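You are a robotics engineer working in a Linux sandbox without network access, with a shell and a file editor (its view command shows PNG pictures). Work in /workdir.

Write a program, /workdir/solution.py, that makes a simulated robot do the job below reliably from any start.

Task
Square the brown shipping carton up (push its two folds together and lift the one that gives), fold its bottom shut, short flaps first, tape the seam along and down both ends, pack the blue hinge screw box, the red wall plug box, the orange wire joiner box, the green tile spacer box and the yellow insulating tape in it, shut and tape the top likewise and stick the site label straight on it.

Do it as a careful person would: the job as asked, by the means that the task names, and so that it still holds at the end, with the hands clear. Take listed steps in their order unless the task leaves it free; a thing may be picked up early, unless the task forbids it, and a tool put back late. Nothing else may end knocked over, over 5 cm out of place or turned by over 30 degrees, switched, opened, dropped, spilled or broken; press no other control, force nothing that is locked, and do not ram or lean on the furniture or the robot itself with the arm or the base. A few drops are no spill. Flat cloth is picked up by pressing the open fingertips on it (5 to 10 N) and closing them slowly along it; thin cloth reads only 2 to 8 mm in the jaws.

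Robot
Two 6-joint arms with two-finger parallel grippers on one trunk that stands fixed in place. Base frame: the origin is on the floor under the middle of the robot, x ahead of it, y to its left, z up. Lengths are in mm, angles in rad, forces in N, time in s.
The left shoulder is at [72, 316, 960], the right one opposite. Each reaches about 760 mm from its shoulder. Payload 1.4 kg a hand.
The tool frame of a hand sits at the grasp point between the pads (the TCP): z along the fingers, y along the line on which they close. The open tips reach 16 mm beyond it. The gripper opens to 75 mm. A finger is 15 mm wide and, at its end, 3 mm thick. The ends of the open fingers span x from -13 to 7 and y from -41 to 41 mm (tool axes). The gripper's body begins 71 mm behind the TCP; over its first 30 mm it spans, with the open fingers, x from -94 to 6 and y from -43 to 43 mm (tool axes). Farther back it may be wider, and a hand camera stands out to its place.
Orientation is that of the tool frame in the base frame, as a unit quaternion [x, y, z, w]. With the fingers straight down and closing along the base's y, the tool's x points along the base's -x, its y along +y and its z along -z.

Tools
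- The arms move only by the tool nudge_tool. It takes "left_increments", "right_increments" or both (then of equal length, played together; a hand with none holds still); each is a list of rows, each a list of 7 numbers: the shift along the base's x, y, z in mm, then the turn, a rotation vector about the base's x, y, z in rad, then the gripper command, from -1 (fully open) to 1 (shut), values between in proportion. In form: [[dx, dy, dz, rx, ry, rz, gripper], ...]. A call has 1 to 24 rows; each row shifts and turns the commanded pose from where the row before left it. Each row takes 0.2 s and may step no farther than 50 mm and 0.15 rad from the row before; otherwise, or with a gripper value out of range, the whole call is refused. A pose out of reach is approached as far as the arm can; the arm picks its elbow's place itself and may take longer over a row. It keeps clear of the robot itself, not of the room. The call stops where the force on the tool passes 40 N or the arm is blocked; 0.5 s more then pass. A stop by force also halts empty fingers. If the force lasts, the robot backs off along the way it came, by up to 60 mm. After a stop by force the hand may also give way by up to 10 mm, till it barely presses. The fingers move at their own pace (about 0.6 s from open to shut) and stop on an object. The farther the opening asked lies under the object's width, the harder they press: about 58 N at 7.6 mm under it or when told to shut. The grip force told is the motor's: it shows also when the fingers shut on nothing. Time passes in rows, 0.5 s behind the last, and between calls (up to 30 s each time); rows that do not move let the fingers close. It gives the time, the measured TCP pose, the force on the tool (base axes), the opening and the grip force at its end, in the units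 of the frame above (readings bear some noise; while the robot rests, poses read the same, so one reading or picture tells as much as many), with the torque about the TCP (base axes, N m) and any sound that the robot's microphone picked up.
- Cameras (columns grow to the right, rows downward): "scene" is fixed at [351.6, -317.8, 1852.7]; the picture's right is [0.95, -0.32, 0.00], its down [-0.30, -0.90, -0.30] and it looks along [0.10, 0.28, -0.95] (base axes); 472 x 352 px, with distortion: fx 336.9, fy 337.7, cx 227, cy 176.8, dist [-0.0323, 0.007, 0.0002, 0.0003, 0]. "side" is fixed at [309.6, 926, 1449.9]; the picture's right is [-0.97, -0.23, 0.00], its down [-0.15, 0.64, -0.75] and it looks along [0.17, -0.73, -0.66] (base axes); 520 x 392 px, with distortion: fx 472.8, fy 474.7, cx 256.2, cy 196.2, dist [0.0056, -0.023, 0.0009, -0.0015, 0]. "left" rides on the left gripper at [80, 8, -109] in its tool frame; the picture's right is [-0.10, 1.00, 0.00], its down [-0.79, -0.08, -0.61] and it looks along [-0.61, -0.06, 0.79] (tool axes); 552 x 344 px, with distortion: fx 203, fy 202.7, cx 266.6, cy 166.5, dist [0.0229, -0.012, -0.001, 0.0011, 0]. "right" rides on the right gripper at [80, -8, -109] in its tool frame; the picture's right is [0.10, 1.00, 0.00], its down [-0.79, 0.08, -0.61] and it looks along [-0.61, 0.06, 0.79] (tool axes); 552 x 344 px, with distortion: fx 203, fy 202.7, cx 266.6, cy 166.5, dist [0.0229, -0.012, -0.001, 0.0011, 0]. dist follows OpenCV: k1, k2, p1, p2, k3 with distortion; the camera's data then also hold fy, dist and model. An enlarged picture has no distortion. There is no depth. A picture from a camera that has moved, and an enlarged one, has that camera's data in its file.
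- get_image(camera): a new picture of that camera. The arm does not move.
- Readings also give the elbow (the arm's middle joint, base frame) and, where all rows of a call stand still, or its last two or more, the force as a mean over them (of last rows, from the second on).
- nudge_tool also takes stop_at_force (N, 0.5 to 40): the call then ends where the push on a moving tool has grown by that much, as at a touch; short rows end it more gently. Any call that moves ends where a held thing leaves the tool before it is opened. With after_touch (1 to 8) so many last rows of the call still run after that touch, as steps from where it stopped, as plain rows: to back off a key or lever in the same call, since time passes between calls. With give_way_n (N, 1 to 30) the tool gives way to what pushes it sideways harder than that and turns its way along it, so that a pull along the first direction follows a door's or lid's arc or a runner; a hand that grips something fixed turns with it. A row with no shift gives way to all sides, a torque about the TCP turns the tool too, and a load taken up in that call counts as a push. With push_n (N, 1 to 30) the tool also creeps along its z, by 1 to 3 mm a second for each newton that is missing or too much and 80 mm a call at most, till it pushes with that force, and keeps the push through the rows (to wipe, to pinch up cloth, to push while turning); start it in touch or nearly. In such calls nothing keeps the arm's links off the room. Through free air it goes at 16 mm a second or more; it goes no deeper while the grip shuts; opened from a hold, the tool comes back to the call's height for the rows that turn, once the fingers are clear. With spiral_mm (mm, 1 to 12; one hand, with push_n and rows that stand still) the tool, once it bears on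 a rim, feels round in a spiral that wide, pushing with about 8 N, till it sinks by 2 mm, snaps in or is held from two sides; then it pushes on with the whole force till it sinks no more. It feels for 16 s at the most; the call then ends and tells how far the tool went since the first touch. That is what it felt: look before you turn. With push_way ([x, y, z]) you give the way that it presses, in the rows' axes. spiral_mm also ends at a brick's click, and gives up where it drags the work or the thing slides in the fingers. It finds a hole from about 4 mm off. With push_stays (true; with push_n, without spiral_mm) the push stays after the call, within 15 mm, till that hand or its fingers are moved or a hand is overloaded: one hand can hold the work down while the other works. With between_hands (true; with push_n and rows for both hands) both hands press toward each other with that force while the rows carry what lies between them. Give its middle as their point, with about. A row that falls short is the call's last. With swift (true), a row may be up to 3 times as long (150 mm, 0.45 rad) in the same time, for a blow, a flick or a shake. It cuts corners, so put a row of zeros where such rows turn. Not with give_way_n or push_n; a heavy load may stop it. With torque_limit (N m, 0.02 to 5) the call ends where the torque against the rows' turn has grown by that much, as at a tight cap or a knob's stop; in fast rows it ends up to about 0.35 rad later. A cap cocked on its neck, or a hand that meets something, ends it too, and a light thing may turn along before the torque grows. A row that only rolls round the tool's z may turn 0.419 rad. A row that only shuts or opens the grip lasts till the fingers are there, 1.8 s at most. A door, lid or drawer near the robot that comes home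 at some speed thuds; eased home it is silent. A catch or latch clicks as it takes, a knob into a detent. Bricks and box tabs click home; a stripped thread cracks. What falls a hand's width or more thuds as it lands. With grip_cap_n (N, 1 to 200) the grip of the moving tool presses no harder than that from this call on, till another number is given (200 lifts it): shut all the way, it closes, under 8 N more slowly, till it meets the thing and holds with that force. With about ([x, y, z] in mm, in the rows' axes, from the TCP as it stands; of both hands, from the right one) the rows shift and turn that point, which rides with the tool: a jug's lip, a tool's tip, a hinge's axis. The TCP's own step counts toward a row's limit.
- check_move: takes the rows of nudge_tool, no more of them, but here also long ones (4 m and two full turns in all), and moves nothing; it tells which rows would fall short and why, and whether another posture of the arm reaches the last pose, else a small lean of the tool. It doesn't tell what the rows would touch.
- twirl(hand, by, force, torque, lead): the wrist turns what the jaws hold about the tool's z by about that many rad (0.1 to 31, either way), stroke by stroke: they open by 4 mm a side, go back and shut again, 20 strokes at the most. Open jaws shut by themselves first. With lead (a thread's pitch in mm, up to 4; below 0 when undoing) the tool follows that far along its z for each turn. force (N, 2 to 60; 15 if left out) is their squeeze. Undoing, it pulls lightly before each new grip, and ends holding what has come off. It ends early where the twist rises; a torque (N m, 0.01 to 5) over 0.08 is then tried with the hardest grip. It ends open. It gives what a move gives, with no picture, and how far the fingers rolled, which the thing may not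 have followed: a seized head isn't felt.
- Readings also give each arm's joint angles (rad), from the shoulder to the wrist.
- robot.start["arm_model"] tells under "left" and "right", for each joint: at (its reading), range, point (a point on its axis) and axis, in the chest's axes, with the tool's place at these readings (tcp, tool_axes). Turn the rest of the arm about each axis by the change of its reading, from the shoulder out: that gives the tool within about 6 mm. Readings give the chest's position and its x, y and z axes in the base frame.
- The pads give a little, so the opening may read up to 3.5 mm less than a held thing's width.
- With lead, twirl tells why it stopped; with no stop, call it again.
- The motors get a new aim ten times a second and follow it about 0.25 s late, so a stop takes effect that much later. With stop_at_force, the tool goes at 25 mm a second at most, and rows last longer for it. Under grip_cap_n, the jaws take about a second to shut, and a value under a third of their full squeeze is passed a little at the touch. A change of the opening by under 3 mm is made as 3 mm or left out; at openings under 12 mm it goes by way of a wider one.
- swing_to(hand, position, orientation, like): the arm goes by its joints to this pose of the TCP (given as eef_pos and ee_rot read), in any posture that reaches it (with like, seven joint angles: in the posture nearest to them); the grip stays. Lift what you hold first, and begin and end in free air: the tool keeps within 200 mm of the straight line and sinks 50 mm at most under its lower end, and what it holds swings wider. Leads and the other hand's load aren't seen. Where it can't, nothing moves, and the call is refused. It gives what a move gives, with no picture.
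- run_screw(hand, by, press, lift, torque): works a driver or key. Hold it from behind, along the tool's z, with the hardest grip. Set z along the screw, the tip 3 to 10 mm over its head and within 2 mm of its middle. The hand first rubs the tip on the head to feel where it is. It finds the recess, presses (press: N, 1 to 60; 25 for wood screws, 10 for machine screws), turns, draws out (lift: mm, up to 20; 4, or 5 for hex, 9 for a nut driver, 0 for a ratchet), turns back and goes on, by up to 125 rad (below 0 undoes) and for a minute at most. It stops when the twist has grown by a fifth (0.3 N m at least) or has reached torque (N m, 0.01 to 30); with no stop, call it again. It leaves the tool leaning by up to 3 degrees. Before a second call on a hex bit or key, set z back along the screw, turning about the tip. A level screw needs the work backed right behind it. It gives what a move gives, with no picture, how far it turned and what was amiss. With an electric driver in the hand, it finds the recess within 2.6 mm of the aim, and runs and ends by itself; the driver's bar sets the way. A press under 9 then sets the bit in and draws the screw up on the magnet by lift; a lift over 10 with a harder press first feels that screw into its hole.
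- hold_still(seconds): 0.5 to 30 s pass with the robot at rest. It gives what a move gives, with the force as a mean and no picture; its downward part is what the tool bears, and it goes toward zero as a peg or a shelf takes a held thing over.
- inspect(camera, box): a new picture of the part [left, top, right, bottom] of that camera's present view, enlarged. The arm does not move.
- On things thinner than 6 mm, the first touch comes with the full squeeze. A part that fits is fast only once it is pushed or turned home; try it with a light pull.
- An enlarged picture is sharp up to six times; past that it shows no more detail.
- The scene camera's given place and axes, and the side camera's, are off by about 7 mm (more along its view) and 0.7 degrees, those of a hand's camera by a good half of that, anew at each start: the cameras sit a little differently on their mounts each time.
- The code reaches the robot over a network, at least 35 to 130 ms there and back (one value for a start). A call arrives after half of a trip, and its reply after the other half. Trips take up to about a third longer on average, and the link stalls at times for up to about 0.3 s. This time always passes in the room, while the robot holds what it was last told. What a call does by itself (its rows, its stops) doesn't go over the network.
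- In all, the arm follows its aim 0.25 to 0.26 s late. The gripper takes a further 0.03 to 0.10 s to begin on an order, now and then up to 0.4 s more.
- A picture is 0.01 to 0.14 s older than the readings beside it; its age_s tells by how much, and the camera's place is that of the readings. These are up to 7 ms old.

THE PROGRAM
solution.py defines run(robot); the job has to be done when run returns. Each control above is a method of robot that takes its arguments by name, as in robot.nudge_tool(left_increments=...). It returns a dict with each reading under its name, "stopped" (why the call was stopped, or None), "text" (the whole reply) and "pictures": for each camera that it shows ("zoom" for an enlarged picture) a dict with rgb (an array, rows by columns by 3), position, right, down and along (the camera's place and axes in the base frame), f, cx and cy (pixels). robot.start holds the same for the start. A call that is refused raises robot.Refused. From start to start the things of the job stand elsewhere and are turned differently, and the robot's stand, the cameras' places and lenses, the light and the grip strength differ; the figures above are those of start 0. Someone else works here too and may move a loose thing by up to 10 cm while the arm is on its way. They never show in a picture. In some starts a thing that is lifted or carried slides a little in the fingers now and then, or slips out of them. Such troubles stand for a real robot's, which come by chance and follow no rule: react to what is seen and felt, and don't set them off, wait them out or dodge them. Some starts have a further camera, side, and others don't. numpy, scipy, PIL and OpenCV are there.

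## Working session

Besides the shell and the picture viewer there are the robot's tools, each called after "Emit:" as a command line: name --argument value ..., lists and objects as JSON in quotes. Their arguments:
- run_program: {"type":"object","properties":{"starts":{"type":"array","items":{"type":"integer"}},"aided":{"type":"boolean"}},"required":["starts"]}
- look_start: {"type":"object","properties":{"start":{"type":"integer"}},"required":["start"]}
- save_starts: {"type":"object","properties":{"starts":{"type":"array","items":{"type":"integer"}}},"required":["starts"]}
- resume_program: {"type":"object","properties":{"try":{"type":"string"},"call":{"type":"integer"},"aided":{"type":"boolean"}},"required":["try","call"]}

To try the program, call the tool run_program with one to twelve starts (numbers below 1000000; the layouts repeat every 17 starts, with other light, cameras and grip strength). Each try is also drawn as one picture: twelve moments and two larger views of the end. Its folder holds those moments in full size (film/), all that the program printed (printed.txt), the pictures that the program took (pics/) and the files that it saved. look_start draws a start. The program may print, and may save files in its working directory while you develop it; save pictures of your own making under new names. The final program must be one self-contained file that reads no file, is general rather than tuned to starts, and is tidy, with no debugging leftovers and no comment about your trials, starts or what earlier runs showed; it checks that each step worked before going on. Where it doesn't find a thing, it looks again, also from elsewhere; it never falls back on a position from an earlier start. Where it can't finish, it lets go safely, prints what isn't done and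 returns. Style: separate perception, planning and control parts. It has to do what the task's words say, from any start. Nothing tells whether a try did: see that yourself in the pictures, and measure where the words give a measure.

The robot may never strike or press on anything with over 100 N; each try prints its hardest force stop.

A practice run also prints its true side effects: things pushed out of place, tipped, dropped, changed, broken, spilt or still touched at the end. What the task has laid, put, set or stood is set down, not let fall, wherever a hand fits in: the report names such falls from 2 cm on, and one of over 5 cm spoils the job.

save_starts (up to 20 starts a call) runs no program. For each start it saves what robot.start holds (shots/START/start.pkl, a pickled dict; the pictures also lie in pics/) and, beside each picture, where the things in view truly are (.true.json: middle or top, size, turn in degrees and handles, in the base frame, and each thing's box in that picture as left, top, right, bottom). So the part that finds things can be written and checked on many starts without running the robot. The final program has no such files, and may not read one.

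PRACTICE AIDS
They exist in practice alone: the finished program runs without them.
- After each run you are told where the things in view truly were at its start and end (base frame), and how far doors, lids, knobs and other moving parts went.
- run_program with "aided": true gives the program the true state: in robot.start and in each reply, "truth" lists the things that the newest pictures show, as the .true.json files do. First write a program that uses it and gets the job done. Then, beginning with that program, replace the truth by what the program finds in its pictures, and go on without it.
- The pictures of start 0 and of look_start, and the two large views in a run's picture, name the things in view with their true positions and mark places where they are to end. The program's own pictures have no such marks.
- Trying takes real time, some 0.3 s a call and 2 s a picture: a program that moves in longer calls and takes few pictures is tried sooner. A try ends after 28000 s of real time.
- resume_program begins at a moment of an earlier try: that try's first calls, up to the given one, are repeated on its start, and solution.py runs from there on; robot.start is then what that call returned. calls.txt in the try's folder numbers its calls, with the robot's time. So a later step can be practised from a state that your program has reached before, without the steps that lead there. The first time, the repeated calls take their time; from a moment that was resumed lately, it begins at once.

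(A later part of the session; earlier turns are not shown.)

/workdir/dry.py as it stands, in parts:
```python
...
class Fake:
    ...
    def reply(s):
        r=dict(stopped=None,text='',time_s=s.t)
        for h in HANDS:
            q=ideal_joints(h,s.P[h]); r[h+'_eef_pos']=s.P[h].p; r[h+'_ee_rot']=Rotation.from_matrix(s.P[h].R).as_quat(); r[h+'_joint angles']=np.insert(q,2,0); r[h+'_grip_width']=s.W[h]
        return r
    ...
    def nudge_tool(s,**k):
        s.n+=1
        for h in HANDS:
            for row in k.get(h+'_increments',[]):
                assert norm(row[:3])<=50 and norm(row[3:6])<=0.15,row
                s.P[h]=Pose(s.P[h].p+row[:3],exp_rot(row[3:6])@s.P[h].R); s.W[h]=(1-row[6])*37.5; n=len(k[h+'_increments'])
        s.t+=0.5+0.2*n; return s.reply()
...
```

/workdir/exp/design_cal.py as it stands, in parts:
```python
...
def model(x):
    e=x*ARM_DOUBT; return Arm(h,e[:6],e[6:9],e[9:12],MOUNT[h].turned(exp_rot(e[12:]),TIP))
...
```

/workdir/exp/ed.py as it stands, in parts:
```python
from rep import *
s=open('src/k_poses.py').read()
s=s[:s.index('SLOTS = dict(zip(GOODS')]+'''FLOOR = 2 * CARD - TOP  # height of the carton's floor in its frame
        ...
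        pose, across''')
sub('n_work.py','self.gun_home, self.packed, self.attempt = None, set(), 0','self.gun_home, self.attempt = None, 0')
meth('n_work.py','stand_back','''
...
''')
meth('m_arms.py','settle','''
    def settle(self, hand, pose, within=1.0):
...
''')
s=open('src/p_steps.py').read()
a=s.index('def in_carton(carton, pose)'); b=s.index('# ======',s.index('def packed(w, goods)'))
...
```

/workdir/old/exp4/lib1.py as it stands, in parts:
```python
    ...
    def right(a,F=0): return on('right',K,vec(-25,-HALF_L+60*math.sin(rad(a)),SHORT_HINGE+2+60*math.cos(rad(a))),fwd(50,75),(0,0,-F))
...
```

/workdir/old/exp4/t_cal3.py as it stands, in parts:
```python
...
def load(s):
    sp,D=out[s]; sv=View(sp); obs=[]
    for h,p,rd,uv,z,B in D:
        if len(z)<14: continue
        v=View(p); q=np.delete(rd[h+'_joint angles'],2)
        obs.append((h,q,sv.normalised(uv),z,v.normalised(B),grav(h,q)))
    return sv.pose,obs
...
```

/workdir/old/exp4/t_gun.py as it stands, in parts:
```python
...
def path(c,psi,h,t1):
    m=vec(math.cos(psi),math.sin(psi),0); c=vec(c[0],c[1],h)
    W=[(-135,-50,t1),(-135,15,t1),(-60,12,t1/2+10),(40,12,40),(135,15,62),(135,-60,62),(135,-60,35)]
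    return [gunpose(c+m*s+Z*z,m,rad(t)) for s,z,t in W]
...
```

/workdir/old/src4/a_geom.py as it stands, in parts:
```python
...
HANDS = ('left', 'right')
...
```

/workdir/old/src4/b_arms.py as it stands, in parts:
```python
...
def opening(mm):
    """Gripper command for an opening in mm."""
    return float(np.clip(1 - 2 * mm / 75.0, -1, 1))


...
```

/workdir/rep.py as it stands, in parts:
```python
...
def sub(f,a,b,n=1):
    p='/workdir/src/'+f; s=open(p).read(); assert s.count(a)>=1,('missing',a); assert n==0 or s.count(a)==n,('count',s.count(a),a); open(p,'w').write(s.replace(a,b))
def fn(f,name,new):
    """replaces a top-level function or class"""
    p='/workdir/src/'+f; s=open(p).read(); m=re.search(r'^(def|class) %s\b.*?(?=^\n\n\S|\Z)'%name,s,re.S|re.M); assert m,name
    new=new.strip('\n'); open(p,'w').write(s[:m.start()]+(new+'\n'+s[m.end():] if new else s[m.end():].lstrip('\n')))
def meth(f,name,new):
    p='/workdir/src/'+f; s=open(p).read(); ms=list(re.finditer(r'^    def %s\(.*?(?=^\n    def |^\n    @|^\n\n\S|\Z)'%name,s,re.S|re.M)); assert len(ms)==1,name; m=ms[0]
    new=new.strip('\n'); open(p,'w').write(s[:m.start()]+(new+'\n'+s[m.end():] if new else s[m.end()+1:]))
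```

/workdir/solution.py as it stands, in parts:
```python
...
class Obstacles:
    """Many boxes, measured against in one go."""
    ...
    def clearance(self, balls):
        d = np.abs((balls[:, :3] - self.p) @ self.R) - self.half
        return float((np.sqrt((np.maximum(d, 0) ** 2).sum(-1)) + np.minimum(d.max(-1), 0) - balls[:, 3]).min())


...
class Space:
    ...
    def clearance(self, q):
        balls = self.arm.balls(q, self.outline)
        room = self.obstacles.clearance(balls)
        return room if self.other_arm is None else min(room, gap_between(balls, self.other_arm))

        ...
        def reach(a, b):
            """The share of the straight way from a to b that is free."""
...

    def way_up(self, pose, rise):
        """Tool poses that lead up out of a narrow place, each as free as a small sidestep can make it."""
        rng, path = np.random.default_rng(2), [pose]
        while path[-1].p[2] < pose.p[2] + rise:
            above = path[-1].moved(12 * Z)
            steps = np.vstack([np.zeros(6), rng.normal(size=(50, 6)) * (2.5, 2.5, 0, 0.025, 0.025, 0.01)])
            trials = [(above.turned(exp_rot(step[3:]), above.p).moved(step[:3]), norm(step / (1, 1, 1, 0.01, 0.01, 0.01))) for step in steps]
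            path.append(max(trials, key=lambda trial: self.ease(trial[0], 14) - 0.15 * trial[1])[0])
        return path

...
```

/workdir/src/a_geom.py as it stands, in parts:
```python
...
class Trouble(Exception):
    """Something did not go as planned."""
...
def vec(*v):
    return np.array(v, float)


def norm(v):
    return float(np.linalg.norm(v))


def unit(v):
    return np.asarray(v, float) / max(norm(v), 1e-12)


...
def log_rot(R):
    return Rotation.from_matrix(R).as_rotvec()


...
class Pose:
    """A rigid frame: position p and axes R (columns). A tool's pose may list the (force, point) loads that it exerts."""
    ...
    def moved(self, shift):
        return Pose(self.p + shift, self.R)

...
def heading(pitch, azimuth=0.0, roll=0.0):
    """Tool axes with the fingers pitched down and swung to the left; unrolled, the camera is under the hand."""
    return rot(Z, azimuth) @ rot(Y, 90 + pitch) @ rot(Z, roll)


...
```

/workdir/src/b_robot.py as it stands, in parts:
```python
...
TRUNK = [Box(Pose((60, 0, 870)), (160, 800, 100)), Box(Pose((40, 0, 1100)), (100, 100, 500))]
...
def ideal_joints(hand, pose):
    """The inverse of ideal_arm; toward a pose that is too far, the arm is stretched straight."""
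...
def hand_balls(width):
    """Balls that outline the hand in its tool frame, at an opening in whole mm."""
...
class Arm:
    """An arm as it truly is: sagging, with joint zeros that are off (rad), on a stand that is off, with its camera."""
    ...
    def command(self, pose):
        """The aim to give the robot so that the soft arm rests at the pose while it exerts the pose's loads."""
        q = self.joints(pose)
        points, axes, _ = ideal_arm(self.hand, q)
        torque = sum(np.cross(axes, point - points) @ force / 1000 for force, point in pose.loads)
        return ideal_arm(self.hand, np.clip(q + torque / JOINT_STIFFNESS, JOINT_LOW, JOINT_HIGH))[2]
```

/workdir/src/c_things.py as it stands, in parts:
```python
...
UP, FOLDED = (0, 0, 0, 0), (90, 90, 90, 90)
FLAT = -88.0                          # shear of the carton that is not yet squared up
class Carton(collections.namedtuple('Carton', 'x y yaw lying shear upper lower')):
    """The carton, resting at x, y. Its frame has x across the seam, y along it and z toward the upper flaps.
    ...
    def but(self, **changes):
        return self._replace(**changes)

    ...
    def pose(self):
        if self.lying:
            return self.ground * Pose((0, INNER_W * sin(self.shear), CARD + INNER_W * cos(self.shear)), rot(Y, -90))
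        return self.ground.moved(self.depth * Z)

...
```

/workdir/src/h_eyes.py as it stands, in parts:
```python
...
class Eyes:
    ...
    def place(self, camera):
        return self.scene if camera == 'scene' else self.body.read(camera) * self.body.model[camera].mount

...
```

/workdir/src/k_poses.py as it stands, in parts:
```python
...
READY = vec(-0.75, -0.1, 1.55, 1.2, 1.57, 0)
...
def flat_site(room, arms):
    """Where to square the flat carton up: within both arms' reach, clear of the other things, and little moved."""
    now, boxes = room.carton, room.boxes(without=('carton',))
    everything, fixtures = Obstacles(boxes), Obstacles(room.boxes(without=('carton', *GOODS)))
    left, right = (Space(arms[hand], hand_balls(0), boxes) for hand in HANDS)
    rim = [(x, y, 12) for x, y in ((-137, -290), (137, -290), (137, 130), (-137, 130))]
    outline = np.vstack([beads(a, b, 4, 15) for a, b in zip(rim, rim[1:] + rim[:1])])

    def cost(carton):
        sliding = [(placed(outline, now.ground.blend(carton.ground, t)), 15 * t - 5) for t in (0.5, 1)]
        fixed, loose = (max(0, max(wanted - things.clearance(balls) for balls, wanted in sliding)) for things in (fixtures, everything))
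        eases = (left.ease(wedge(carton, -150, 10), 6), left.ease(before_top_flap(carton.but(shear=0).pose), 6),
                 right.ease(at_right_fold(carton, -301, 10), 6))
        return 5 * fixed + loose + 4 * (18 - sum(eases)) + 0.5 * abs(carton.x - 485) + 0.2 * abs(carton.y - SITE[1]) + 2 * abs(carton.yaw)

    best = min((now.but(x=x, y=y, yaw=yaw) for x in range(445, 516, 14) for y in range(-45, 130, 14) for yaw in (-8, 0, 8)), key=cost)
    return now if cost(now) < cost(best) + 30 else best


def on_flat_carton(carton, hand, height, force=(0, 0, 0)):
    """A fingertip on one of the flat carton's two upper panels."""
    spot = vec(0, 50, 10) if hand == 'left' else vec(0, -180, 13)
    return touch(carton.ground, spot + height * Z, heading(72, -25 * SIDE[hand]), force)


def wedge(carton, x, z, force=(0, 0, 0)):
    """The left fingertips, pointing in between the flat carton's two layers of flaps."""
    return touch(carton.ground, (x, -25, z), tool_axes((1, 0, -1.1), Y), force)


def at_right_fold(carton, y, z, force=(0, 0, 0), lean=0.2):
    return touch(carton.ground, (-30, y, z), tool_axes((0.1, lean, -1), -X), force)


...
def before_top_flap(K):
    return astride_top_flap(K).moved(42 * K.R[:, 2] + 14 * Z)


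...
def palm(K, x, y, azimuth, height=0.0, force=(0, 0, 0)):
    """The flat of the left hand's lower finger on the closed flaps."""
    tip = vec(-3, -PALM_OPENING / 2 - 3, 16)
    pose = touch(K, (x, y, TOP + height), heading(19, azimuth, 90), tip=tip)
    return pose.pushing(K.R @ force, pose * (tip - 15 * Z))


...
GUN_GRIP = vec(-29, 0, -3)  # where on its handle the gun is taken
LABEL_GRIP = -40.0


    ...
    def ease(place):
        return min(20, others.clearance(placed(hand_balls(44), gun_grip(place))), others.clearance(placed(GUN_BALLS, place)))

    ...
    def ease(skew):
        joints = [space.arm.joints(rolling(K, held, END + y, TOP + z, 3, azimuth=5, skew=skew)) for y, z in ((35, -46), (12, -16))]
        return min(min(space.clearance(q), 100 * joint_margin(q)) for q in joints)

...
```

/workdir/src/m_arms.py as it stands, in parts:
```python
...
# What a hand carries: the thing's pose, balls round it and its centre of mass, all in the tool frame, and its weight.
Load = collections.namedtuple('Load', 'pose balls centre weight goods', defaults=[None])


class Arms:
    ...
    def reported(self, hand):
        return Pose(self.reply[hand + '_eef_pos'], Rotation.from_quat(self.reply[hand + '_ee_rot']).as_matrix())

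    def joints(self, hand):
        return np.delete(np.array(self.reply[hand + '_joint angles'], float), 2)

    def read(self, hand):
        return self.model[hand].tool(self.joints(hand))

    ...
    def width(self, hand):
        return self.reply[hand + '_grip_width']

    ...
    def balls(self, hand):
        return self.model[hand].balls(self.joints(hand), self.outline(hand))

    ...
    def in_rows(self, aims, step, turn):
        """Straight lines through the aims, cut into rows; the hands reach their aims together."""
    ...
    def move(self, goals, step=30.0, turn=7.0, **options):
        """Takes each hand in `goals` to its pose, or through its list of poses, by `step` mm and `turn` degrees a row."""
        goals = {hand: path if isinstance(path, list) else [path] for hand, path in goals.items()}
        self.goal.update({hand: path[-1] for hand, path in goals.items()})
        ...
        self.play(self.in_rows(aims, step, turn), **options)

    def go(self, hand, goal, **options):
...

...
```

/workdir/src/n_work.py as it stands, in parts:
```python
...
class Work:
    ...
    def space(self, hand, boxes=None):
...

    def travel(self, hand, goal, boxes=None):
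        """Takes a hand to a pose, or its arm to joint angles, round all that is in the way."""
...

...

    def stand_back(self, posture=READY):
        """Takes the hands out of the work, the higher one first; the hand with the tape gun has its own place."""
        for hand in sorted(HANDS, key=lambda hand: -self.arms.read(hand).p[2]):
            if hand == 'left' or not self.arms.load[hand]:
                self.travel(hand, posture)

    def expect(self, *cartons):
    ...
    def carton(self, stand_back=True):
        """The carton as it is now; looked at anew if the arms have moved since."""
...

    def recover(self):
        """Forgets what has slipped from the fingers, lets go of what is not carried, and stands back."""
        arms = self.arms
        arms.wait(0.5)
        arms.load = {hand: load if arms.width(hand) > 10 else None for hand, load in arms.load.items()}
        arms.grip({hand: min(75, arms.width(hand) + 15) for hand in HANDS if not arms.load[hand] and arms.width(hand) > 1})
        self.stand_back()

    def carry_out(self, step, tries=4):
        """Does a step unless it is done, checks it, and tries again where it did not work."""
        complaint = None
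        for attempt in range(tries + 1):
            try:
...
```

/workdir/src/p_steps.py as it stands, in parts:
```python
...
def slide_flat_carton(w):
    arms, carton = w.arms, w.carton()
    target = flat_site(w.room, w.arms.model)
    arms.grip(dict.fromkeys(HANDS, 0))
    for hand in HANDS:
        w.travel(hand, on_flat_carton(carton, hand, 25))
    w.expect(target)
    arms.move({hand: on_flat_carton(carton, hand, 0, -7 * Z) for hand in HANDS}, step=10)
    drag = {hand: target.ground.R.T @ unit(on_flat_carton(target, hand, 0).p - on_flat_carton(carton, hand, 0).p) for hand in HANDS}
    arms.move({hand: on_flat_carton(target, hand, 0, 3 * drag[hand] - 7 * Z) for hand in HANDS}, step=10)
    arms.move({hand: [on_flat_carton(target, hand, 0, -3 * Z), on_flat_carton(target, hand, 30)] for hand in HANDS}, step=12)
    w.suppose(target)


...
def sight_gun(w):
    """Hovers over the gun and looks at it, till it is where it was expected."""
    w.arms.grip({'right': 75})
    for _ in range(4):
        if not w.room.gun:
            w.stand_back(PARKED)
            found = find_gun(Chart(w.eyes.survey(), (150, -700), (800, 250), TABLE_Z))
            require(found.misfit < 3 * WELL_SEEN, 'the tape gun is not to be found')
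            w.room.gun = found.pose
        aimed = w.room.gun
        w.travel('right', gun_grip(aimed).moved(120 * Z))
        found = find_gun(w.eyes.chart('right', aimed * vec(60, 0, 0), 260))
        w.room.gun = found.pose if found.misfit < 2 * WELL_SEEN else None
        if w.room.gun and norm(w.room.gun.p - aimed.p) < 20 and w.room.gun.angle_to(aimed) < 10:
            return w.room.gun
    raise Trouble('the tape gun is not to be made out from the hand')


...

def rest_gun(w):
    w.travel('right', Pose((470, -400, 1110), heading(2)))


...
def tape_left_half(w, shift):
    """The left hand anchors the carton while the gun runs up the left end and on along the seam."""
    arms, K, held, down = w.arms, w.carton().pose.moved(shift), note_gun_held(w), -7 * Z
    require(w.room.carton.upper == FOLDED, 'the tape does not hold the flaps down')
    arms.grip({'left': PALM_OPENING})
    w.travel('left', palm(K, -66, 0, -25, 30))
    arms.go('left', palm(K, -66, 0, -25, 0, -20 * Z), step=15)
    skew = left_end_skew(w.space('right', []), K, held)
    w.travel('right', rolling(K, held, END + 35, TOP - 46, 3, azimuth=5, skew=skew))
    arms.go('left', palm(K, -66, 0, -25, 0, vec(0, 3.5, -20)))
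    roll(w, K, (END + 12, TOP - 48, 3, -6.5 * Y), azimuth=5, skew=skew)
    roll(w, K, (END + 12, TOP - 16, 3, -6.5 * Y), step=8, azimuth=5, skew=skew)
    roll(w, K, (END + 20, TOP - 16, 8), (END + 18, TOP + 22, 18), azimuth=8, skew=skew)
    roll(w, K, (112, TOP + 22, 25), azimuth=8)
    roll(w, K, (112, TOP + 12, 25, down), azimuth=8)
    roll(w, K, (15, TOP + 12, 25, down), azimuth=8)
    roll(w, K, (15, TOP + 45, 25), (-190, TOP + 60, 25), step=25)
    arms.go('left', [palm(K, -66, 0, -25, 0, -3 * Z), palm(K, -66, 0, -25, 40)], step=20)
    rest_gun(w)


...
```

```bash
cd /workdir && export OMP_NUM_THREADS=1 && cat > exp/lib.py <<'E'
import glob
exec(''.join(open(f).read() for f in sorted(glob.glob('/workdir/src/[a-y]_*.py'))))
import pickle
np.set_printoptions(precision=0, suppress=True, linewidth=200)
E
cat > exp/t3.py <<'E'
exec(open('/workdir/exp/lib.py').read())
A=Arm('left')
def cl(pose,w):
    q=ideal_joints('left',A.command(pose)); b=A.balls(q,hand_balls(w)); return [round(Obstacles([t]).clearance(b)) for t in TRUNK]
print('wedge')
for x,y,yaw in ((465,7,-10),(465,7,0),(480,7,-10),(480,-30,0),(465,-30,0),(490,-30,0),(445,60,0),(445,110,0)):
    print(x,y,yaw,cl(wedge(Carton(x,y,yaw,True,FLAT,UP,UP),-148,0,-2.5*Z),0),cl(wedge(Carton(x,y,yaw,True,FLAT,UP,UP),-150,10),0))
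print('palm')
for x in (415,430,440):
    K=Carton(x,-15,0,False,0,FOLDED,FOLDED).pose
    print(x,[(az,y,cl(palm(K,-66,y,az,0,vec(0,3.5,-20)),60)) for az,y in ((-25,0),(-35,0),(-45,0),(-25,30),(-15,0))])
E
python3 exp/t3.py; ./lg 069_2 25 25 | sed -n 1,75p | cut -c1-200 | tail -48
```

```text
wedge
465 7 -10 [-17, 6] [-10, 5]
465 7 0 [-6, 0] [1, -1]
480 7 -10 [-6, 16] [0, 15]
480 -30 0 [8, 1] [13, 1]
465 -30 0 [-5, -7] [2, -8]
490 -30 0 [16, 8] [21, 6]
445 60 0 [-22, -2] [-13, -2]
445 110 0 [-24, 14] [-15, 14]
palm
415 [(-25, 0, [-31, 20]), (-35, 0, [-31, 35]), (-45, 0, [-28, 53]), (-25, 30, [-29, 32]), (-15, 0, [-27, 8])]
430 [(-25, 0, [-24, 28]), (-35, 0, [-24, 44]), (-45, 0, [-20, 62]), (-25, 30, [-25, 41]), (-15, 0, [-21, 17])]
440 [(-25, 0, [-19, 34]), (-35, 0, [-18, 50]), (-45, 0, [-13, 69]), (-25, 30, [-20, 46]), (-15, 0, [-15, 23])]
#433 tape_left_half:5 L(380 -30 905) e(-1 -2 -2) F(-1 0 1) w59.8 | S(438 -23) y1.0 s1 (90 90 90 90)
#434 tape_left_half:6 L(371 -20 866) e(-10 7 -10) F(-8 4 23) w58.1 | S(442 -24) y1.0 s1 (90 90 90 90)
#435 tape_left_half:8 R(465 158 1057) e(-1 2 7) F(4 6 0) w21.8
#436 tape_left_half:9 L(371 -20 867) e(-10 7 -10) F(-7 2 22) w58.2 left hand out of reach, approached as far as the arm can: row 1 (row 1: the arm would meet the robot's body; short by 12.0 mm and 0.0
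#437 wait:1
#438 recover:5 L(372 -20 871) e(1 -1 4) F(-8 3 22) w71.4
   !! TROUBLE at route:49 no free way for the left arm
#441 put_gun_back:5 R(505 -383 1055) e(0 1 0) F(2 0 -4) w21.8
#442 put_gun_back:7 R(505 -383 993) e(0 1 -2) F(0 0 -1) w21.8
#443 put_gun_back:8 R(505 -383 992) e(0 1 -2) F(1 -1 -1) w22.1
#444 put_gun_back:9 R(313 -368 793) e(6 -6 28) F(-4 0 -1) w22.9
#445 put_gun_back:9 R(306 -366 768) e(0 -4 3) F(-4 0 -1) w23.0
#446 put_gun_back:15 R(307 -363 768) e(0 -1 3) F(-1 0 0) w44.0
#447 put_gun_back:16 R(304 -361 856) e(-3 1 1) F(0 0 -1) w44.0
#448 sight_gun:2 R(305 -362 857) e(-2 0 2) F(0 0 0) w75.0
#449 sight_gun:10 R(305 -362 871) e(-2 0 1) F(0 0 -1) w75.0
   !! step failed: no free way for the left arm
#452 wait:1
#453 recover:5 L(373 -20 872) e(1 0 5) F(-9 4 24) w73.1 R(305 -362 871) e(-2 0 1) F(0 1 0) w75.0
#454 recover:6 R(285 -496 1060) e(2 3 1) F(-2 1 -2) w75.0
#455 recover:6 L(267 552 967) e(-22 47 -100) F(0 -2 -2) w75.0 | S(524 266) y-39.0 s1 (90 90 90 90)
#456 carton:4 L(267 554 971) e(-22 49 -96) F(0 1 1) w75.0
   !! TROUBLE at carton:14 the carton is not to be made out
   SEEN none  TRUE S(524 266) y-39.0 s1 (90 90 90 90) fits (0.46 0.56 0.53 0.55) 27 0.61
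#461 <genexpr>:0 R(436 70 856) e(1 1 8) F(-1 -1 1) w75.0
== 25 taping the top (resume at 461, t=1072)
#464 carton:4 L(267 554 969) e(-22 49 -98) F(0 3 1) w75.0
#465 carton:4 R(285 -496 1060) e(1 3 1) F(-1 1 -2) w75.0
   SEEN S(525 268) y-39.4 s1 (90 90 90 90)  TRUE S(524 266) y-39.0 s1 (90 90 90 90) fits (1.16) 1 1.16
#467 take_by_end_walls:1 L(267 553 969) e(-22 48 -98) F(0 0 0) w0.0 R(283 -495 1061) e(-1 3 3) F(0 0 -1) w0.0
   !! TROUBLE at take_by_end_walls:3 the left hand does not reach there
#468 wait:1
#469 recover:6 L(267 553 971) e(-21 48 -96) F(0 0 0) w0.0
#470 carton:4 L(268 553 970) e(-20 48 -97) F(-1 0 0) w0.0
   SEEN S(524 268) y-39.7 s1 (90 90 90 90)  TRUE S(524 266) y-39.0 s1 (90 90 90 90) fits (0.57 1.21) 2 1.21
   !! TROUBLE at take_by_end_walls:3 the left hand does not reach there
#472 wait:1
#473 recover:6 L(267 552 970) e(-21 47 -97) F(1 2 2) w0.0
#474 carton:4 L(267 553 970) e(-22 47 -97) F(1 3 2) w0.0
   SEEN S(524 268) y-39.7 s1 (90 90 90 90)  TRUE S(524 266) y-39.0 s1 (90 90 90 90) fits (0.59 1.22) 2 1.22
   !! TROUBLE at take_by_end_walls:3 the left hand does not reach there
#476 wait:1
#477 recover:6 L(266 552 971) e(-22 46 -96) F(1 2 1) w0.0
#478 carton:4 L(269 552 972) e(-19 47 -95) F(0 2 2) w0.0
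   SEEN S(524 268) y-39.6 s1 (90 90 90 90)  TRUE S(524 266) y-39.0 s1 (90 90 90 90) fits (0.58 1.23) 2 1.23
   !! TROUBLE at take_by_end_walls:3 the left hand does not reach there
#480 wait:1
#481 recover:6 L(266 553 971) e(-23 48 -96) F(0 0 1) w0.0
```

```bash
cd /workdir && ./lg 069_2 2 2 | cut -c1-150 | sed -n 1,32p; python3 - <<'E'
import pickle
H=pickle.load(open('runs/069_start2/hist.pkl','rb'))
for n,name,at,kw,r in H:
    if n in (55,436):
        print(n,r['stopped'],[k for k in r], [l for l in r['text'].split('\n') if not l.startswith(('left_','right_','chest'))], kw if n==436 else '')
E
```

```text
##### 069_start2
== 2 squaring the carton up (resume at 50, t=105)
#52 square_up:7 R(424 -192 778) e(3 -3 3) F(1 1 0) w0.0
#53 square_up:8 L(311 10 767) e(2 -1 2) F(0 0 -1) w0.0
#54 square_up:9 R(415 -194 751) e(-6 -5 -2) F(0 0 5) w0.0 | L(462 29) y-2.0 s-88 (0 0 0 0) tilt2
#55 pin_lower_layer:4 L(310 12 747) e(-2 2 7) F(0 0 0) w0.0 left hand out of reach, approached as far as the arm can: row 6 (row 6: the arm would meet
   !! step failed: the move was stopped: out of reach
#57 wait:1
#58 recover:6 R(283 -496 1057) e(0 3 -1) F(0 0 -1) w0.0 | L(462 29) y-2.0 s-88 (0 0 0 0)
#59 recover:6 L(288 505 1063) e(0 0 -4) F(0 0 -1) w0.0 | L(467 29) y-3.0 s-88 (0 0 0 0)
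   SEEN L(466 29) y-3.6 s-88 (0 0 0 0)  TRUE L(467 29) y-3.0 s-88 (0 0 0 0) fits (0.67 0.55 1.00 1.07) 4 1.07
== 2 squaring the carton up (resume at 59, t=127)
#61 square_up:7 R(423 -189 778) e(1 -1 3) F(-2 0 1) w0.0
#62 square_up:8 L(315 13 765) e(1 0 0) F(0 0 2) w0.0 | L(467 29) y-3.0 s-88 (0 0 0 0)
#63 square_up:9 R(414 -193 751) e(-8 -4 -2) F(0 0 6) w0.0 | L(467 29) y-3.0 s-88 (0 0 0 0) tilt2
#64 pin_lower_layer:4 L(314 14 744) e(-3 1 4) F(-1 1 2) w0.0 left hand out of reach, approached as far as the arm can: row 7 (row 7: the arm would mee
   !! step failed: the move was stopped: out of reach
#66 wait:1
#67 recover:6 R(283 -497 1055) e(0 1 -4) F(0 0 -1) w0.0 | L(467 29) y-3.0 s-88 (0 0 0 0)
#68 recover:6 L(288 505 1062) e(-1 0 -5) F(0 0 -2) w0.0 | L(535 59) y-19.0 s-88 (0 0 0 0) tilt7
   SEEN L(534 60) y-19.4 s-88 (0 0 0 0)  TRUE L(535 59) y-19.0 s-88 (0 0 0 0) fits (0.46 0.44 0.74 0.73) 17 1.17
== 2 squaring the carton up (resume at 68, t=148)
#72 square_up:7 R(434 -141 778) e(1 -4 3) F(-3 0 0) w0.0 | L(535 59) y-19.0 s-88 (1 0 0 0) tilt7
#73 square_up:8 L(384 84 764) e(0 -2 -1) F(-1 0 0) w0.0 | L(531 55) y-17.0 s-88 (0 0 0 0)
#74 square_up:9 R(425 -145 751) e(-8 -7 -2) F(0 0 5) w0.0 | L(531 55) y-17.0 s-88 (0 0 0 0) tilt2
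#75 pin_lower_layer:4 L(382 85 743) e(-4 0 3) F(-6 2 11) w0.0
#76 pin_lower_layer:7 L(383 87 744) e(-3 1 -4) F(-1 0 -1) w0.0
#77 pin_lower_layer:8 L(387 84 747) e(-3 0 -5) F(1 0 -3) w0.0
#78 pin_lower_layer:8 L(388 84 749) e(-2 -2 -3) F(-1 -1 1) w0.0
#79 pin_lower_layer:8 L(386 87 748) e(-2 -1 -3) F(0 0 0) w0.0
#80 pin_lower_layer:9 L(399 85 744) e(-14 6 -7) F(-12 3 10) w0.0 | L(533 54) y-18.0 s-88 (0 0 0 0) tilt2
#81 pin_lower_layer:11 L(395 81 742) e(-3 -1 -4) F(1 0 6) w0.0 | L(533 54) y-18.0 s-88 (0 0 0 0) tilt2
55 None ['stopped', 'text', 'time_s', 'left_eef_pos', 'left_ee_rot', 'left_wrist_force', 'left_torque', 'left_grip_width', 'left_grip_force', 'left_joint angles', 'left_elbow', 'left hand out of reach, approached as far as the arm can', 'right_eef_pos', 'right_ee_rot', 'right_wrist_force', 'right_torque', 'right_grip_width', 'right_grip_force', 'right_joint angles', 'right_elbow', "left joints allow a turn about the tool's z of", 'chest position', 'chest axes', 'truth'] ['time_s: 117.9', "left hand out of reach, approached as far as the arm can: row 6 (row 6: the arm would meet the robot's body; short by 5.0 mm and 0.0 rad)", "left joints allow a turn about the tool's z of: [0.0, -0.524]"] 
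436 None ['stopped', 'text', 'time_s', 'left_eef_pos', 'left_ee_rot', 'left_wrist_force', 'left_torque', 'left_grip_width', 'left_grip_force', 'left_joint angles', 'left_elbow', 'left hand out of reach, approached as far as the arm can', 'right_eef_pos', 'right_ee_rot', 'right_wrist_force', 'right_torque', 'right_grip_width', 'right_grip_force', 'right_joint angles', 'right_elbow', "left joints allow a turn about the tool's z of", 'chest position', 'chest axes', 'truth'] ['time_s: 1007.6', "left hand out of reach, approached as far as the arm can: row 1 (row 1: the arm would meet the robot's body; short by 12.0 mm and 0.052 rad)", "left joints allow a turn about the tool's z of: [0.0, -3.491]"] {'left_increments': [[2.55332, 20.973, -2.10733, 0.07624, -0.01869, 0.04236, -0.6]]}
```

```bash
cd /workdir && ./lg 069 0 1 'THINGS|slide_flat_carton:(7|9)|SEEN|#####' | cut -c1-210 | sed 's/THINGS.*| carton/carton/'
```

```text
##### 069_start1
   carton L(468 46) y-0.7 s-88 (0 0 0 0) TRUE L(470 50) y0.0 s-88 (0 0 0 0)
#45 slide_flat_carton:7 L(458 102 749) e(-11 6 -1) F(-1 1 8) w0.0 R(454 -137 754) e(-12 -3 1) F(-3 0 10) w0.0
#46 slide_flat_carton:9 L(473 97 749) e(-14 8 -1) F(-6 2 7) w0.0 R(473 -144 755) e(-14 -3 2) F(-5 -1 7) w0.0 | L(484 46) y0.0 s-88 (0 0 0 0)
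   SEEN L(484 41) y-0.7 s-88 (0 0 0 0)  TRUE L(485 46) y0.0 s-88 (0 0 0 0) fits (1.22 1.22 1.17 1.17) 4 1.22
##### 069_start2
   carton L(462 7) y-10.6 s-88 (0 0 0 0) TRUE L(465 7) y-10.0 s-88 (0 0 0 0) | b
#46 slide_flat_carton:7 L(462 63 752) e(-9 6 2) F(0 0 10) w0.0 R(417 -174 755) e(-12 -4 2) F(-2 -1 10) w0.0
#47 slide_flat_carton:9 L(451 86 753) e(-8 -3 3) F(1 -4 9) w0.0 R(442 -154 755) e(-17 -13 2) F(-4 -4 9) w0.0 | L(462 29) y-2.0 s-88 (0 0 0 0)
   SEEN L(461 29) y-2.4 s-88 (0 0 0 0)  TRUE L(462 29) y-2.0 s-88 (0 0 0 0) fits (1.13 1.13 1.03 1.03) 4 1.13
##### 069_start3
   carton L(407 -24) y16.9 s-88 (0 0 0 0) TRUE L(405 -25) y17.0 s-88 (0 0 0 0) | board
#45 slide_flat_carton:7 L(383 31 750) e(-9 7 0) F(0 2 8) w0.0 R(447 -201 754) e(-12 -4 1) F(-3 -1 10) w0.0
#46 slide_flat_carton:9 L(478 52 751) e(-9 5 1) F(-2 -1 7) w0.0 R(486 -184 756) e(-1 -1 3) F(-4 -1 7) w0.0 | L(480 -10) y2.0 s-88 (0 0 0 0)
   SEEN L(483 -9) y1.6 s-88 (0 0 0 0)  TRUE L(482 -10) y2.0 s-88 (0 0 0 0) fits (1.13 1.16 1.11 0.84) 4 1.16
##### 069_start4
   carton L(505 106) y7.2 s-88 (0 0 0 0) TRUE L(499 107) y7.0 s-88 (0 0 0 0) | boar
#47 slide_flat_carton:7 L(491 159 753) e(-8 3 3) F(-2 1 10) w0.0 R(519 -78 757) e(-9 -5 4) F(0 -1 9) w0.0
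#48 slide_flat_carton:9 L(491 169 754) e(-3 -4 4) F(1 -4 9) w0.0 R(519 -67 757) e(-7 -12 4) F(-2 -4 8) w0.0 | L(500 114) y7.0 s-88 (0 0 0 0)
   SEEN L(505 114) y7.4 s-88 (0 0 0 0)  TRUE L(500 114) y8.0 s-88 (0 0 0 0) fits (1.17 1.17 1.17 1.17) 4 1.17
#55 slide_flat_carton:7 L(490 165 753) e(-8 2 3) F(-3 0 10) w0.0 R(522 -71 757) e(-7 -6 4) F(0 1 11) w0.0 | L(500 114) y7.0 s-88 (0 0 0 0)
#56 slide_flat_carton:9 L(490 168 753) e(-4 -4 3) F(0 -4 9) w0.0 R(519 -66 757) e(-7 -11 4) F(-2 -7 10) w0.0
   SEEN L(505 114) y7.6 s-88 (0 0 0 0)  TRUE L(500 114) y8.0 s-88 (0 0 0 0) fits (1.17 1.18) 2 1.18
#63 slide_flat_carton:7 L(489 164 753) e(-9 1 3) F(-2 0 9) w0.0 R(521 -71 757) e(-8 -6 4) F(-1 0 11) w0.0
#64 slide_flat_carton:9 L(489 168 753) e(-5 -5 3) F(2 -4 10) w0.0 R(519 -66 757) e(-7 -11 4) F(-3 -5 9) w0.0
   SEEN L(506 114) y7.5 s-88 (0 0 0 0)  TRUE L(500 114) y8.0 s-88 (0 0 0 0) fits (1.16 1.16) 2 1.16
##### 069_start5
   carton L(373 -2) y-0.1 s-88 (0 0 0 0) TRUE L(370 0) y0.0 s-88 (0 0 0 0) | board 
#45 slide_flat_carton:7 L(364 56 751) e(-10 8 1) F(0 0 9) w0.0 R(365 -186 756) e(-9 -4 3) F(-2 -1 11) w0.0
#46 slide_flat_carton:9 L(516 55 751) e(1 8 1) F(-5 3 6) w0.0 R(523 -186 757) e(8 -3 4) F(-5 -1 6) w0.0
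   SEEN L(526 -4) y-1.1 s-88 (0 0 0 0)  TRUE L(523 -3) y-1.0 s-88 (0 0 0 0) fits (1.25 1.25 1.21 0.81) 4 1.25
#53 slide_flat_carton:7 L(518 51 751) e(-9 5 1) F(0 0 9) w0.0 R(515 -187 756) e(-8 -3 3) F(-5 -1 9) w0.0
#54 slide_flat_carton:9 L(513 49 750) e(-2 2 0) F(2 1 8) w0.0 R(513 -187 756) e(-2 -4 3) F(3 -1 10) w0.0
   SEEN L(526 -4) y-1.1 s-88 (0 0 0 0)  TRUE L(523 -3) y-1.0 s-88 (0 0 0 0) fits (1.19 1.19) 2 1.19
#61 slide_flat_carton:7 L(517 49 750) e(-10 4 0) F(0 0 11) w0.0 R(512 -187 756) e(-11 -3 3) F(-4 1 10) w0.0
#62 slide_flat_carton:9 L(514 47 751) e(-1 0 1) F(4 -1 8) w0.0 R(510 -185 757) e(-5 -2 4) F(4 -1 10) w0.0
   SEEN L(526 -4) y-1.2 s-88 (0 0 0 0)  TRUE L(523 -3) y-1.0 s-88 (0 0 0 0) fits (1.19 1.19) 2 1.19
##### 069_start6
   carton L(382 45) y7.3 s-88 (0 0 0 0) TRUE L(381 43) y7.0 s-88 (0 0 0 0) | board (67
#46 slide_flat_carton:7 L(367 103 750) e(-9 8 0) F(-1 2 8) w0.0 R(392 -137 756) e(-13 -4 3) F(-2 -1 13) w0.0
#47 slide_flat_carton:9 L(485 126 750) e(-2 9 0) F(-5 2 7) w0.0 R(486 -117 757) e(-1 -4 4) F(-3 -1 7) w0.0 | L(492 62) y0.0 s-88 (0 0 0 0)
   SEEN L(493 65) y0.9 s-88 (0 0 0 0)  TRUE L(492 63) y0.0 s-88 (0 0 0 0) fits (1.13 1.14 1.14 0.81) 4 1.14
```

```bash
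cd /workdir && cat rep.py && sed -n 1,157p src/a_geom.py | sed -n '20,110p' && cat dry.py | head -60
```

```text
"""helpers for editing the sources"""
import re
def sub(f,a,b,n=1):
    p='/workdir/src/'+f; s=open(p).read(); assert s.count(a)>=1,('missing',a); assert n==0 or s.count(a)==n,('count',s.count(a),a); open(p,'w').write(s.replace(a,b))
def fn(f,name,new):
    """replaces a top-level function or class"""
    p='/workdir/src/'+f; s=open(p).read(); m=re.search(r'^(def|class) %s\b.*?(?=^\n\n\S|\Z)'%name,s,re.S|re.M); assert m,name
    new=new.strip('\n'); open(p,'w').write(s[:m.start()]+(new+'\n'+s[m.end():] if new else s[m.end():].lstrip('\n')))
def meth(f,name,new):
    p='/workdir/src/'+f; s=open(p).read(); ms=list(re.finditer(r'^    def %s\(.*?(?=^\n    def |^\n    @|^\n\n\S|\Z)'%name,s,re.S|re.M)); assert len(ms)==1,name; m=ms[0]
    new=new.strip('\n'); open(p,'w').write(s[:m.start()]+(new+'\n'+s[m.end():] if new else s[m.end()+1:]))
class Trouble(Exception):
    """Something did not go as planned."""


def require(condition, complaint):
    if not condition:
        raise Trouble(complaint)


# ======================================================================================
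# MODELS: geometry
# ======================================================================================
X, Y, Z = np.eye(3)
rad, deg = math.radians, math.degrees


def vec(*v):
    return np.array(v, float)


def norm(v):
    return float(np.linalg.norm(v))


def unit(v):
    return np.asarray(v, float) / max(norm(v), 1e-12)


def sin(degrees):
    return math.sin(rad(degrees))


def cos(degrees):
    return math.cos(rad(degrees))


def wrap(angle, period=360.0):
    return (angle + period / 2) % period - period / 2


def exp_rot(rotation_vector):
    return cv2.Rodrigues(np.array(rotation_vector, float))[0]


def log_rot(R):
    return Rotation.from_matrix(R).as_rotvec()


def rot(axis, degrees):
    return exp_rot(axis * rad(degrees))


class Pose:
    """A rigid frame: position p and axes R (columns). A tool's pose may list the (force, point) loads that it exerts."""

    def __init__(self, p=(0, 0, 0), R=None, loads=()):
        self.p, self.R, self.loads = np.array(p, float), np.eye(3) if R is None else np.array(R, float), loads

    def __mul__(self, other):
        if isinstance(other, Pose):
            return Pose(self.p + self.R @ other.p, self.R @ other.R)
        return np.asarray(other, float) @ self.R.T + self.p

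    def inv(self):
        return Pose(-self.R.T @ self.p, self.R.T)

    def moved(self, shift):
        return Pose(self.p + shift, self.R)

    def backed(self, distance):
        return self.moved(-distance * self.R[:, 2])

    def turned(self, R, about):
        return Pose(about + R @ (self.p - about), R @ self.R)

    def pushing(self, force, point):
        return Pose(self.p, self.R, self.loads + ((np.array(force, float), point),))

    def blend(self, other, t):
        return Pose(self.p + t * (other.p - self.p), exp_rot(t * log_rot(other.R @ self.R.T)) @ self.R)

    def angle_to(self, other):
        return deg(norm(log_rot(other.R @ self.R.T)))

    @property
    def yaw(self):
        return deg(math.atan2(self.R[1, 0], self.R[0, 0]))


def level_pose(x, y, z, yaw):
    return Pose((x, y, z), rot(Z, yaw))
#!/usr/bin/env python3
"""dry.py [layouts] [-v] [-s first last] [-e seed]: kinematic dry run of the whole job with perfect sight"""
import sys,glob,pickle,time,traceback
for f in sorted(glob.glob('/workdir/src/[a-y]_*.py')): exec(compile(open(f).read(),f,'exec'))
np.set_printoptions(precision=0,suppress=True,linewidth=200)
LAY=pickle.load(open('/workdir/old/lay.pkl','rb')); V='-v' in sys.argv
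def opt(k,n): 
    if k not in sys.argv: return None
    i=sys.argv.index(k); v=sys.argv[i+1:i+1+n]; del sys.argv[i:i+1+n]; return v
RANGE=opt('-s',2); SEED=opt('-e',1); EXTRA=opt('-x',1)
def get(L,word):
    for k,v in L.items():
        if word in k and v is not None and len(v): return np.array(v if np.ndim(v)==1 else v[0],float)
def furnish(room,n):
    L=LAY[n]; c=get(L,'carton'); room.carton=Carton(c[0],c[1],c[2]+90,True,FLAT,UP,UP)
    for g in GOODS: v=get(L,g.name); room.goods[g]=level_pose(v[0],v[1],TABLE_Z+g.size[2]/2,v[2])
    v=get(L,'gun'); v=vec(c[0]+24,c[1]-391,2) if v is None else v; room.gun=level_pose(v[0],v[1],GUN_Z,v[2])*Pose((-90,-17,0))
    v=get(L,'label'); room.feeder=level_pose(v[0],v[1],LABEL_Z,v[2]+90)
    v=get(L,'board'); room.board=level_pose(v[0],v[1],TABLE_Z,v[2])
class Fake:
    def __init__(s):
        s.P={h:ideal_arm(h,PARKED)[2] for h in HANDS}; s.W={h:75 for h in HANDS}; s.t=0; s.n=0; s.start=s.reply(); s.notes=[]
        s.start['pictures']=pickle.load(open('/workdir/shots/8/start.pkl','rb'))['pictures']
    def reply(s):
        r=dict(stopped=None,text='',time_s=s.t)
        for h in HANDS:
            q=ideal_joints(h,s.P[h]); r[h+'_eef_pos']=s.P[h].p; r[h+'_ee_rot']=Rotation.from_matrix(s.P[h].R).as_quat(); r[h+'_joint angles']=np.insert(q,2,0); r[h+'_grip_width']=s.W[h]
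        return r
    def hold_still(s,seconds): s.t+=seconds; return s.reply()
    def nudge_tool(s,**k):
        s.n+=1
        for h in HANDS:
            for row in k.get(h+'_increments',[]):
                assert norm(row[:3])<=50 and norm(row[3:6])<=0.15,row
                s.P[h]=Pose(s.P[h].p+row[:3],exp_rot(row[3:6])@s.P[h].R); s.W[h]=(1-row[6])*37.5; n=len(k[h+'_increments'])
        s.t+=0.5+0.2*n; return s.reply()
def require(c,why):
    if not c and ('no free' in why or 'no way' in why): raise Trouble(why)
FOUND={}
def find_gun(ch): return Sighting(W.room.gun,0)
def find_goods(ch,g): return Sighting(W.room.goods[g],0)
def find_label(ch): return Sighting(W.room.feeder,0)
Chart=lambda *a,**k:None
STEPS[-1]=STEPS[-1]._replace(done=lambda w:False)
def shows_tape(v,K,cells): return True
def shows_goods(*a): return True
TAPED=set(); ACTED=[False]
Eyes.held_gun=lambda s:Pose((30,0,22),rot(Y,-18))
Eyes.picture=lambda *a,**k:None
Eyes.chart=lambda *a,**k:None
Eyes.carton=lambda s,g:g[0]
Eyes.survey=lambda s:None
_width=Arms.width
Arms.width=lambda s,h: 22 if h=='right' and getattr(s,'load',{}).get(h) and s.load[h].weight else _width(s,h)
_rec=Work.recover
def rec(s): NOTES.append('RECOVER '+str(sys.exc_info()[1])); _rec(s)
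Work.recover=rec
_move=Arms.move
def move(s,goals,**k):
    fr=sys._getframe(1)
```

```bash
cd /workdir && python3 - <<'E'
from rep import *
meth('m_arms.py','play','''
    def increments(self, aims):
        """The arguments of nudge_tool that lead through one aim per row."""
        def row(hand, a, b):
            grip = max(-1, 1 - 2 * self.opening[hand] / 75)
            return [round(float(v), 5) for v in (*(b.p - a.p), *log_rot(b.R @ a.R.T), grip)]

        return {hand + '_increments': [row(hand, a, b) for a, b in zip([self.sent[hand]] + path, path)] for hand, path in aims.items()}

    def within_reach(self, aims):
        """The rows up to the first that the robot would not let an arm reach."""
        short = re.findall(r'fall short: row (\\d+)', self.robot.check_move(**self.increments(aims))['text'])
        count = min(map(int, short), default=ROWS_PER_CALL + 1) - 1
        return {hand: path[:count] or [self.sent[hand]] for hand, path in aims.items()}, bool(short)

    def play(self, aims, loose=False, **options):
        """Sends one aim per row for each hand. With `loose`, the fingers may lose touch with what is between them."""
        part, cut_short = self.within_reach({hand: path[:ROWS_PER_CALL] for hand, path in aims.items()})
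        if cut_short and max(norm(part[hand][-1].p - aims[hand][-1].p) for hand in aims) > 25:
            self.goal.update({hand: self.read(hand) for hand in aims})
            raise Trouble('a move is out of reach')
        self.reply = self.robot.nudge_tool(**self.increments(part), **options)
        self.moves += 1
        stopped, row = self.reply['stopped'], re.search(r'in row (\\d+)', self.reply['text'])
        self.sent.update({hand: self.reported(hand) if stopped else part[hand][-1] for hand in aims})
        if stopped and loose and row and 'left the tool' in stopped:
            self.play(self.in_rows({hand: path[int(row.group(1)):] or path[-1:] for hand, path in aims.items()}, 30, 7), loose, **options)
        elif stopped:
            self.goal.update({hand: self.read(hand) for hand in aims})
            raise Trouble('the move was stopped: ' + stopped)
        elif not cut_short and max(map(len, aims.values())) > ROWS_PER_CALL:
            self.play({hand: path[ROWS_PER_CALL:] for hand, path in aims.items()}, loose, **options)
''')
sub('m_arms.py',"Load = collections.namedtuple('Load', 'pose balls centre weight goods', defaults=[None])\n","Load = collections.namedtuple('Load', 'pose balls centre weight goods', defaults=[None])\nROWS_PER_CALL = 24\n")
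sub('a_geom.py','''    def blend(self, other, t):''','''    def touch_first(self):
        """This pose without its loads and then with them, so that the tool lands on the spot before it presses."""
        return [Pose(self.p, self.R), self]

    def blend(self, other, t):''')
sub('j_route.py','''    def way_up(self, pose, rise):''','''    def way_out(self, pose):
        """Where a short, straight move from a tight place leads that gains room the soonest."""
        ways = [unit(way) for way in itertools.product((-1, 0, 1), (-1, 0, 1), (0, 0.4, 1)) if any(way)] + [-pose.R[:, 2]]
        way = max(ways, key=lambda way: sum(self.ease(pose.moved(far * way), 20) / far for far in range(5, 55, 5)))
        return pose.moved(50 * way)

    def way_up(self, pose, rise):''')
meth('n_work.py','stand_back','''
    def stand_back(self, posture=READY):
        """Takes the hands out of the work, the higher one first; the hand with the tape gun has its own place."""
        for hand in sorted(HANDS, key=lambda hand: -self.arms.read(hand).p[2]):
            self.travel(hand, self.arms.model[hand].joints(GUN_REST) if hand == 'right' and self.arms.load[hand] else posture)
''')
meth('n_work.py','recover','''
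    def recover(self):
        """Forgets what has slipped from the fingers, lets go of what is not carried, and stands back."""
        arms = self.arms
        arms.move({hand: arms.read(hand) for hand in HANDS}, loose=True)
        arms.load = {hand: load if arms.width(hand) > 10 else None for hand, load in arms.load.items()}
        arms.grip({hand: min(75, arms.width(hand) + 15) for hand in HANDS if not arms.load[hand] and arms.width(hand) > 1})
        for hand in sorted(HANDS, key=lambda hand: -arms.read(hand).p[2]):
            if self.space(hand).clearance(arms.joints(hand)) < 12:
                arms.go(hand, self.space(hand).way_out(arms.read(hand)), step=15, loose=True)
        self.stand_back()
''')
sub('k_poses.py',"LABEL_GRIP = -40.0\n","GUN_REST = Pose((470, -400, 1110), heading(2))\nLABEL_GRIP = -40.0\n")
fn('p_steps.py','rest_gun','')
sub('p_steps.py',"    rest_gun(w)\n","    w.travel('right', GUN_REST)\n",2)
sub('k_poses.py',"""        eases = (left.ease(wedge(carton, -150, 10), 6), left.ease(before_top_flap(carton.but(shear=0).pose), 6),
                 right.ease(at_right_fold(carton, -301, 10), 6))
        return 5 * fixed + loose + 4 * (18 - sum(eases))""","""        eases = (left.ease(wedge(carton, -150, 20), 14), left.ease(before_top_flap(carton.but(shear=0).pose), 6),
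                 right.ease(at_right_fold(carton, -301, 10), 6))
        return 5 * fixed + loose + 4 * (26 - sum(eases))""")
sub('k_poses.py',"""    best = min((now.but(x=x, y=y, yaw=yaw) for x in range(445, 516, 14) for y in range(-45, 130, 14) for yaw in (-8, 0, 8)), key=cost)
    return now if cost(now) < cost(best) + 30 else best""","""    best = min((now.but(x=x, y=y, yaw=yaw) for x in range(445, 516, 14) for y in range(-45, 130, 14) for yaw in (-8, 0, 8)), key=cost)
    near = norm(np.subtract(best[:2], now[:2])) < 16 and abs(best.yaw - now.yaw) < 5
    return now if near or cost(now) < cost(best) + 30 else best""")
sub('p_steps.py',"""    arms.move({hand: on_flat_carton(carton, hand, 0, -7 * Z) for hand in HANDS}, step=10)""","""    arms.move({hand: on_flat_carton(carton, hand, 0, -7 * Z).touch_first() for hand in HANDS}, step=10)""")
sub('p_steps.py',"3 * drag[hand]","3.5 * drag[hand]")
sub('p_steps.py',"arms.go('left', palm(K, -66, 0, -25, 0, -20 * Z), step=15)","arms.go('left', palm(K, -66, 0, -25, 0, -20 * Z).touch_first(), step=12)")
E
sed -n 60,120p dry.py
```

```text
    fr=sys._getframe(1)
    while fr.f_code.co_name in('go','go_on','shift','settle','travel','roll','stand_back','dab'): tr=fr.f_code.co_name; fr=fr.f_back
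    where='%s:%d'%(fr.f_code.co_name,fr.f_lineno-fr.f_code.co_firstlineno); before=dict(s.goal); _move(s,goals,**k); out=[]
    G={h:g if isinstance(g,list) else [g] for h,g in goals.items()}; worst=collections.defaultdict(lambda:999)
    inside=[]
    others=Obstacles(W.room.boxes(without=('carton',*inside)+(('gun',) if 'gun' in where else ())+((CUR,) if CUR else ()))+TRUNK); tab=Obstacles([TABLE]); car=Obstacles(W.room.carton.boxes())
    for i in range(max(map(len,G.values()))):
        B={}
        for h in HANDS:
            P=G[h][min(i,len(G[h])-1)] if h in G else s.goal[h]; q=s.model[h].joints(P); B[h]=s.model[h].balls(q,s.outline(h))
            if h in G:
                m=joint_margin(q); qa=ideal_joints(h,s.aim_for(h,P))
                if 100*m<worst[h[0]+'m']: worst[h[0]+'m']=100*m; jj=np.argmin(np.minimum(q-JOINT_LOW,JOINT_HIGH-q))+1; FOUND[h[0]+'m']=jj
                for key,O in(('o',others),('t',tab),('c',car)): worst[h[0]+key]=min(worst[h[0]+key],O.clearance(B[h]))
        worst['gap']=min(worst['gap'],gap_between(B['left'],B['right']))
    lim=dict(m=4,o=5,t=-3,c=-6,p=8)
    bad=['%s %.0f'%(k+(str(FOUND[k]) if k[-1]=='m' else ''),v) for k,v in worst.items() if V or v<lim[k[-1]]]
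    NOTES.extend(where+' '+b for b in bad)
Arms.move=move
_joints=Arms.joints
Arms.joints=lambda s,h: s.model[h].joints(s.goal[h]) if hasattr(s,'goal') else _joints(s,h)
if EXTRA: exec(open(EXTRA[0]).read())
ALL=collections.defaultdict(list); STAT=[]
for n in [int(a) for a in sys.argv[1:] if a.isdigit()] or range(17):
    f=Fake(); W=Work(f); furnish(W.room,n); W.carton_seen_at=0; NOTES=[]; t0=time.time()
    if SEED:
        rng=np.random.default_rng(int(SEED[0])+n)
        for h in HANDS:
            e=rng.normal(size=15)*ARM_DOUBT; W.arms.model[h]=Arm(h,e[:6],e[6:9],e[9:12])
    for i,step in enumerate(STEPS):
        if i==0 or RANGE and not int(RANGE[0])<=i<=int(RANGE[1]): continue
        if RANGE and i==int(RANGE[0]) and i>3: W.room.carton=Carton(*SITE,0,False,0,UP if i in(4,5,13,14,19,20) else FOLDED if i in(11,26) else (52,52,84,84),FOLDED if i>11 else UP)
        CUR=next((g for g in GOODS if g.name in step.name),None)
        try:
            ACTED[0]=False
            for k in range(3):
                if step.done(W) or k and not CUR: break
                step.act(W); ACTED[0]=True
                if k: NOTES.append('second go')
        except Exception as e:
            NOTES.append('FAIL %s: %s'%(step.name,' '.join(traceback.format_exc().split())[-200:] if not isinstance(e,Trouble) else e)); 
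            if not CUR: break
            W.arms.load['left']=None; W.room.goods.pop(CUR,None); W.room.packed[CUR]=slots(CUR)[0]
        if i==1 and V: NOTES.append('flat at %s from %s'%(np.round(W.room.carton[:3]),LAY[n]['carton'] if 'carton' in LAY[n] else get(LAY[n],'carton')))
        ALL[n]+=['%d %s'%(i,x) for x in NOTES]; NOTES=[]
    ALL[n]+=NOTES
    STAT.append('%d:%d/%.0f/%.0f'%(n,f.n,f.t,time.time()-t0))
G=collections.defaultdict(list)
for n,notes in ALL.items():
    for x in dict.fromkeys(notes):
        m=re.match(r'(.*) (-?\d+)$',x); G[m.group(1) if m else x].append((n,int(m.group(2))) if m else (n,None))
for k,v in sorted(G.items(),key=lambda kv:int((re.match(r'\d+',kv[0]) or [99])[0])):
    print(k,'all %s'%min((b for a,b in v),key=lambda b:b or 0) if len({a for a,b in v})==len(ALL)>2 else ' '.join('L%d'%a+('' if b is None else ':%d'%b) for a,b in v))
print('calls/robot s/cpu',' '.join(STAT[:3]))
```

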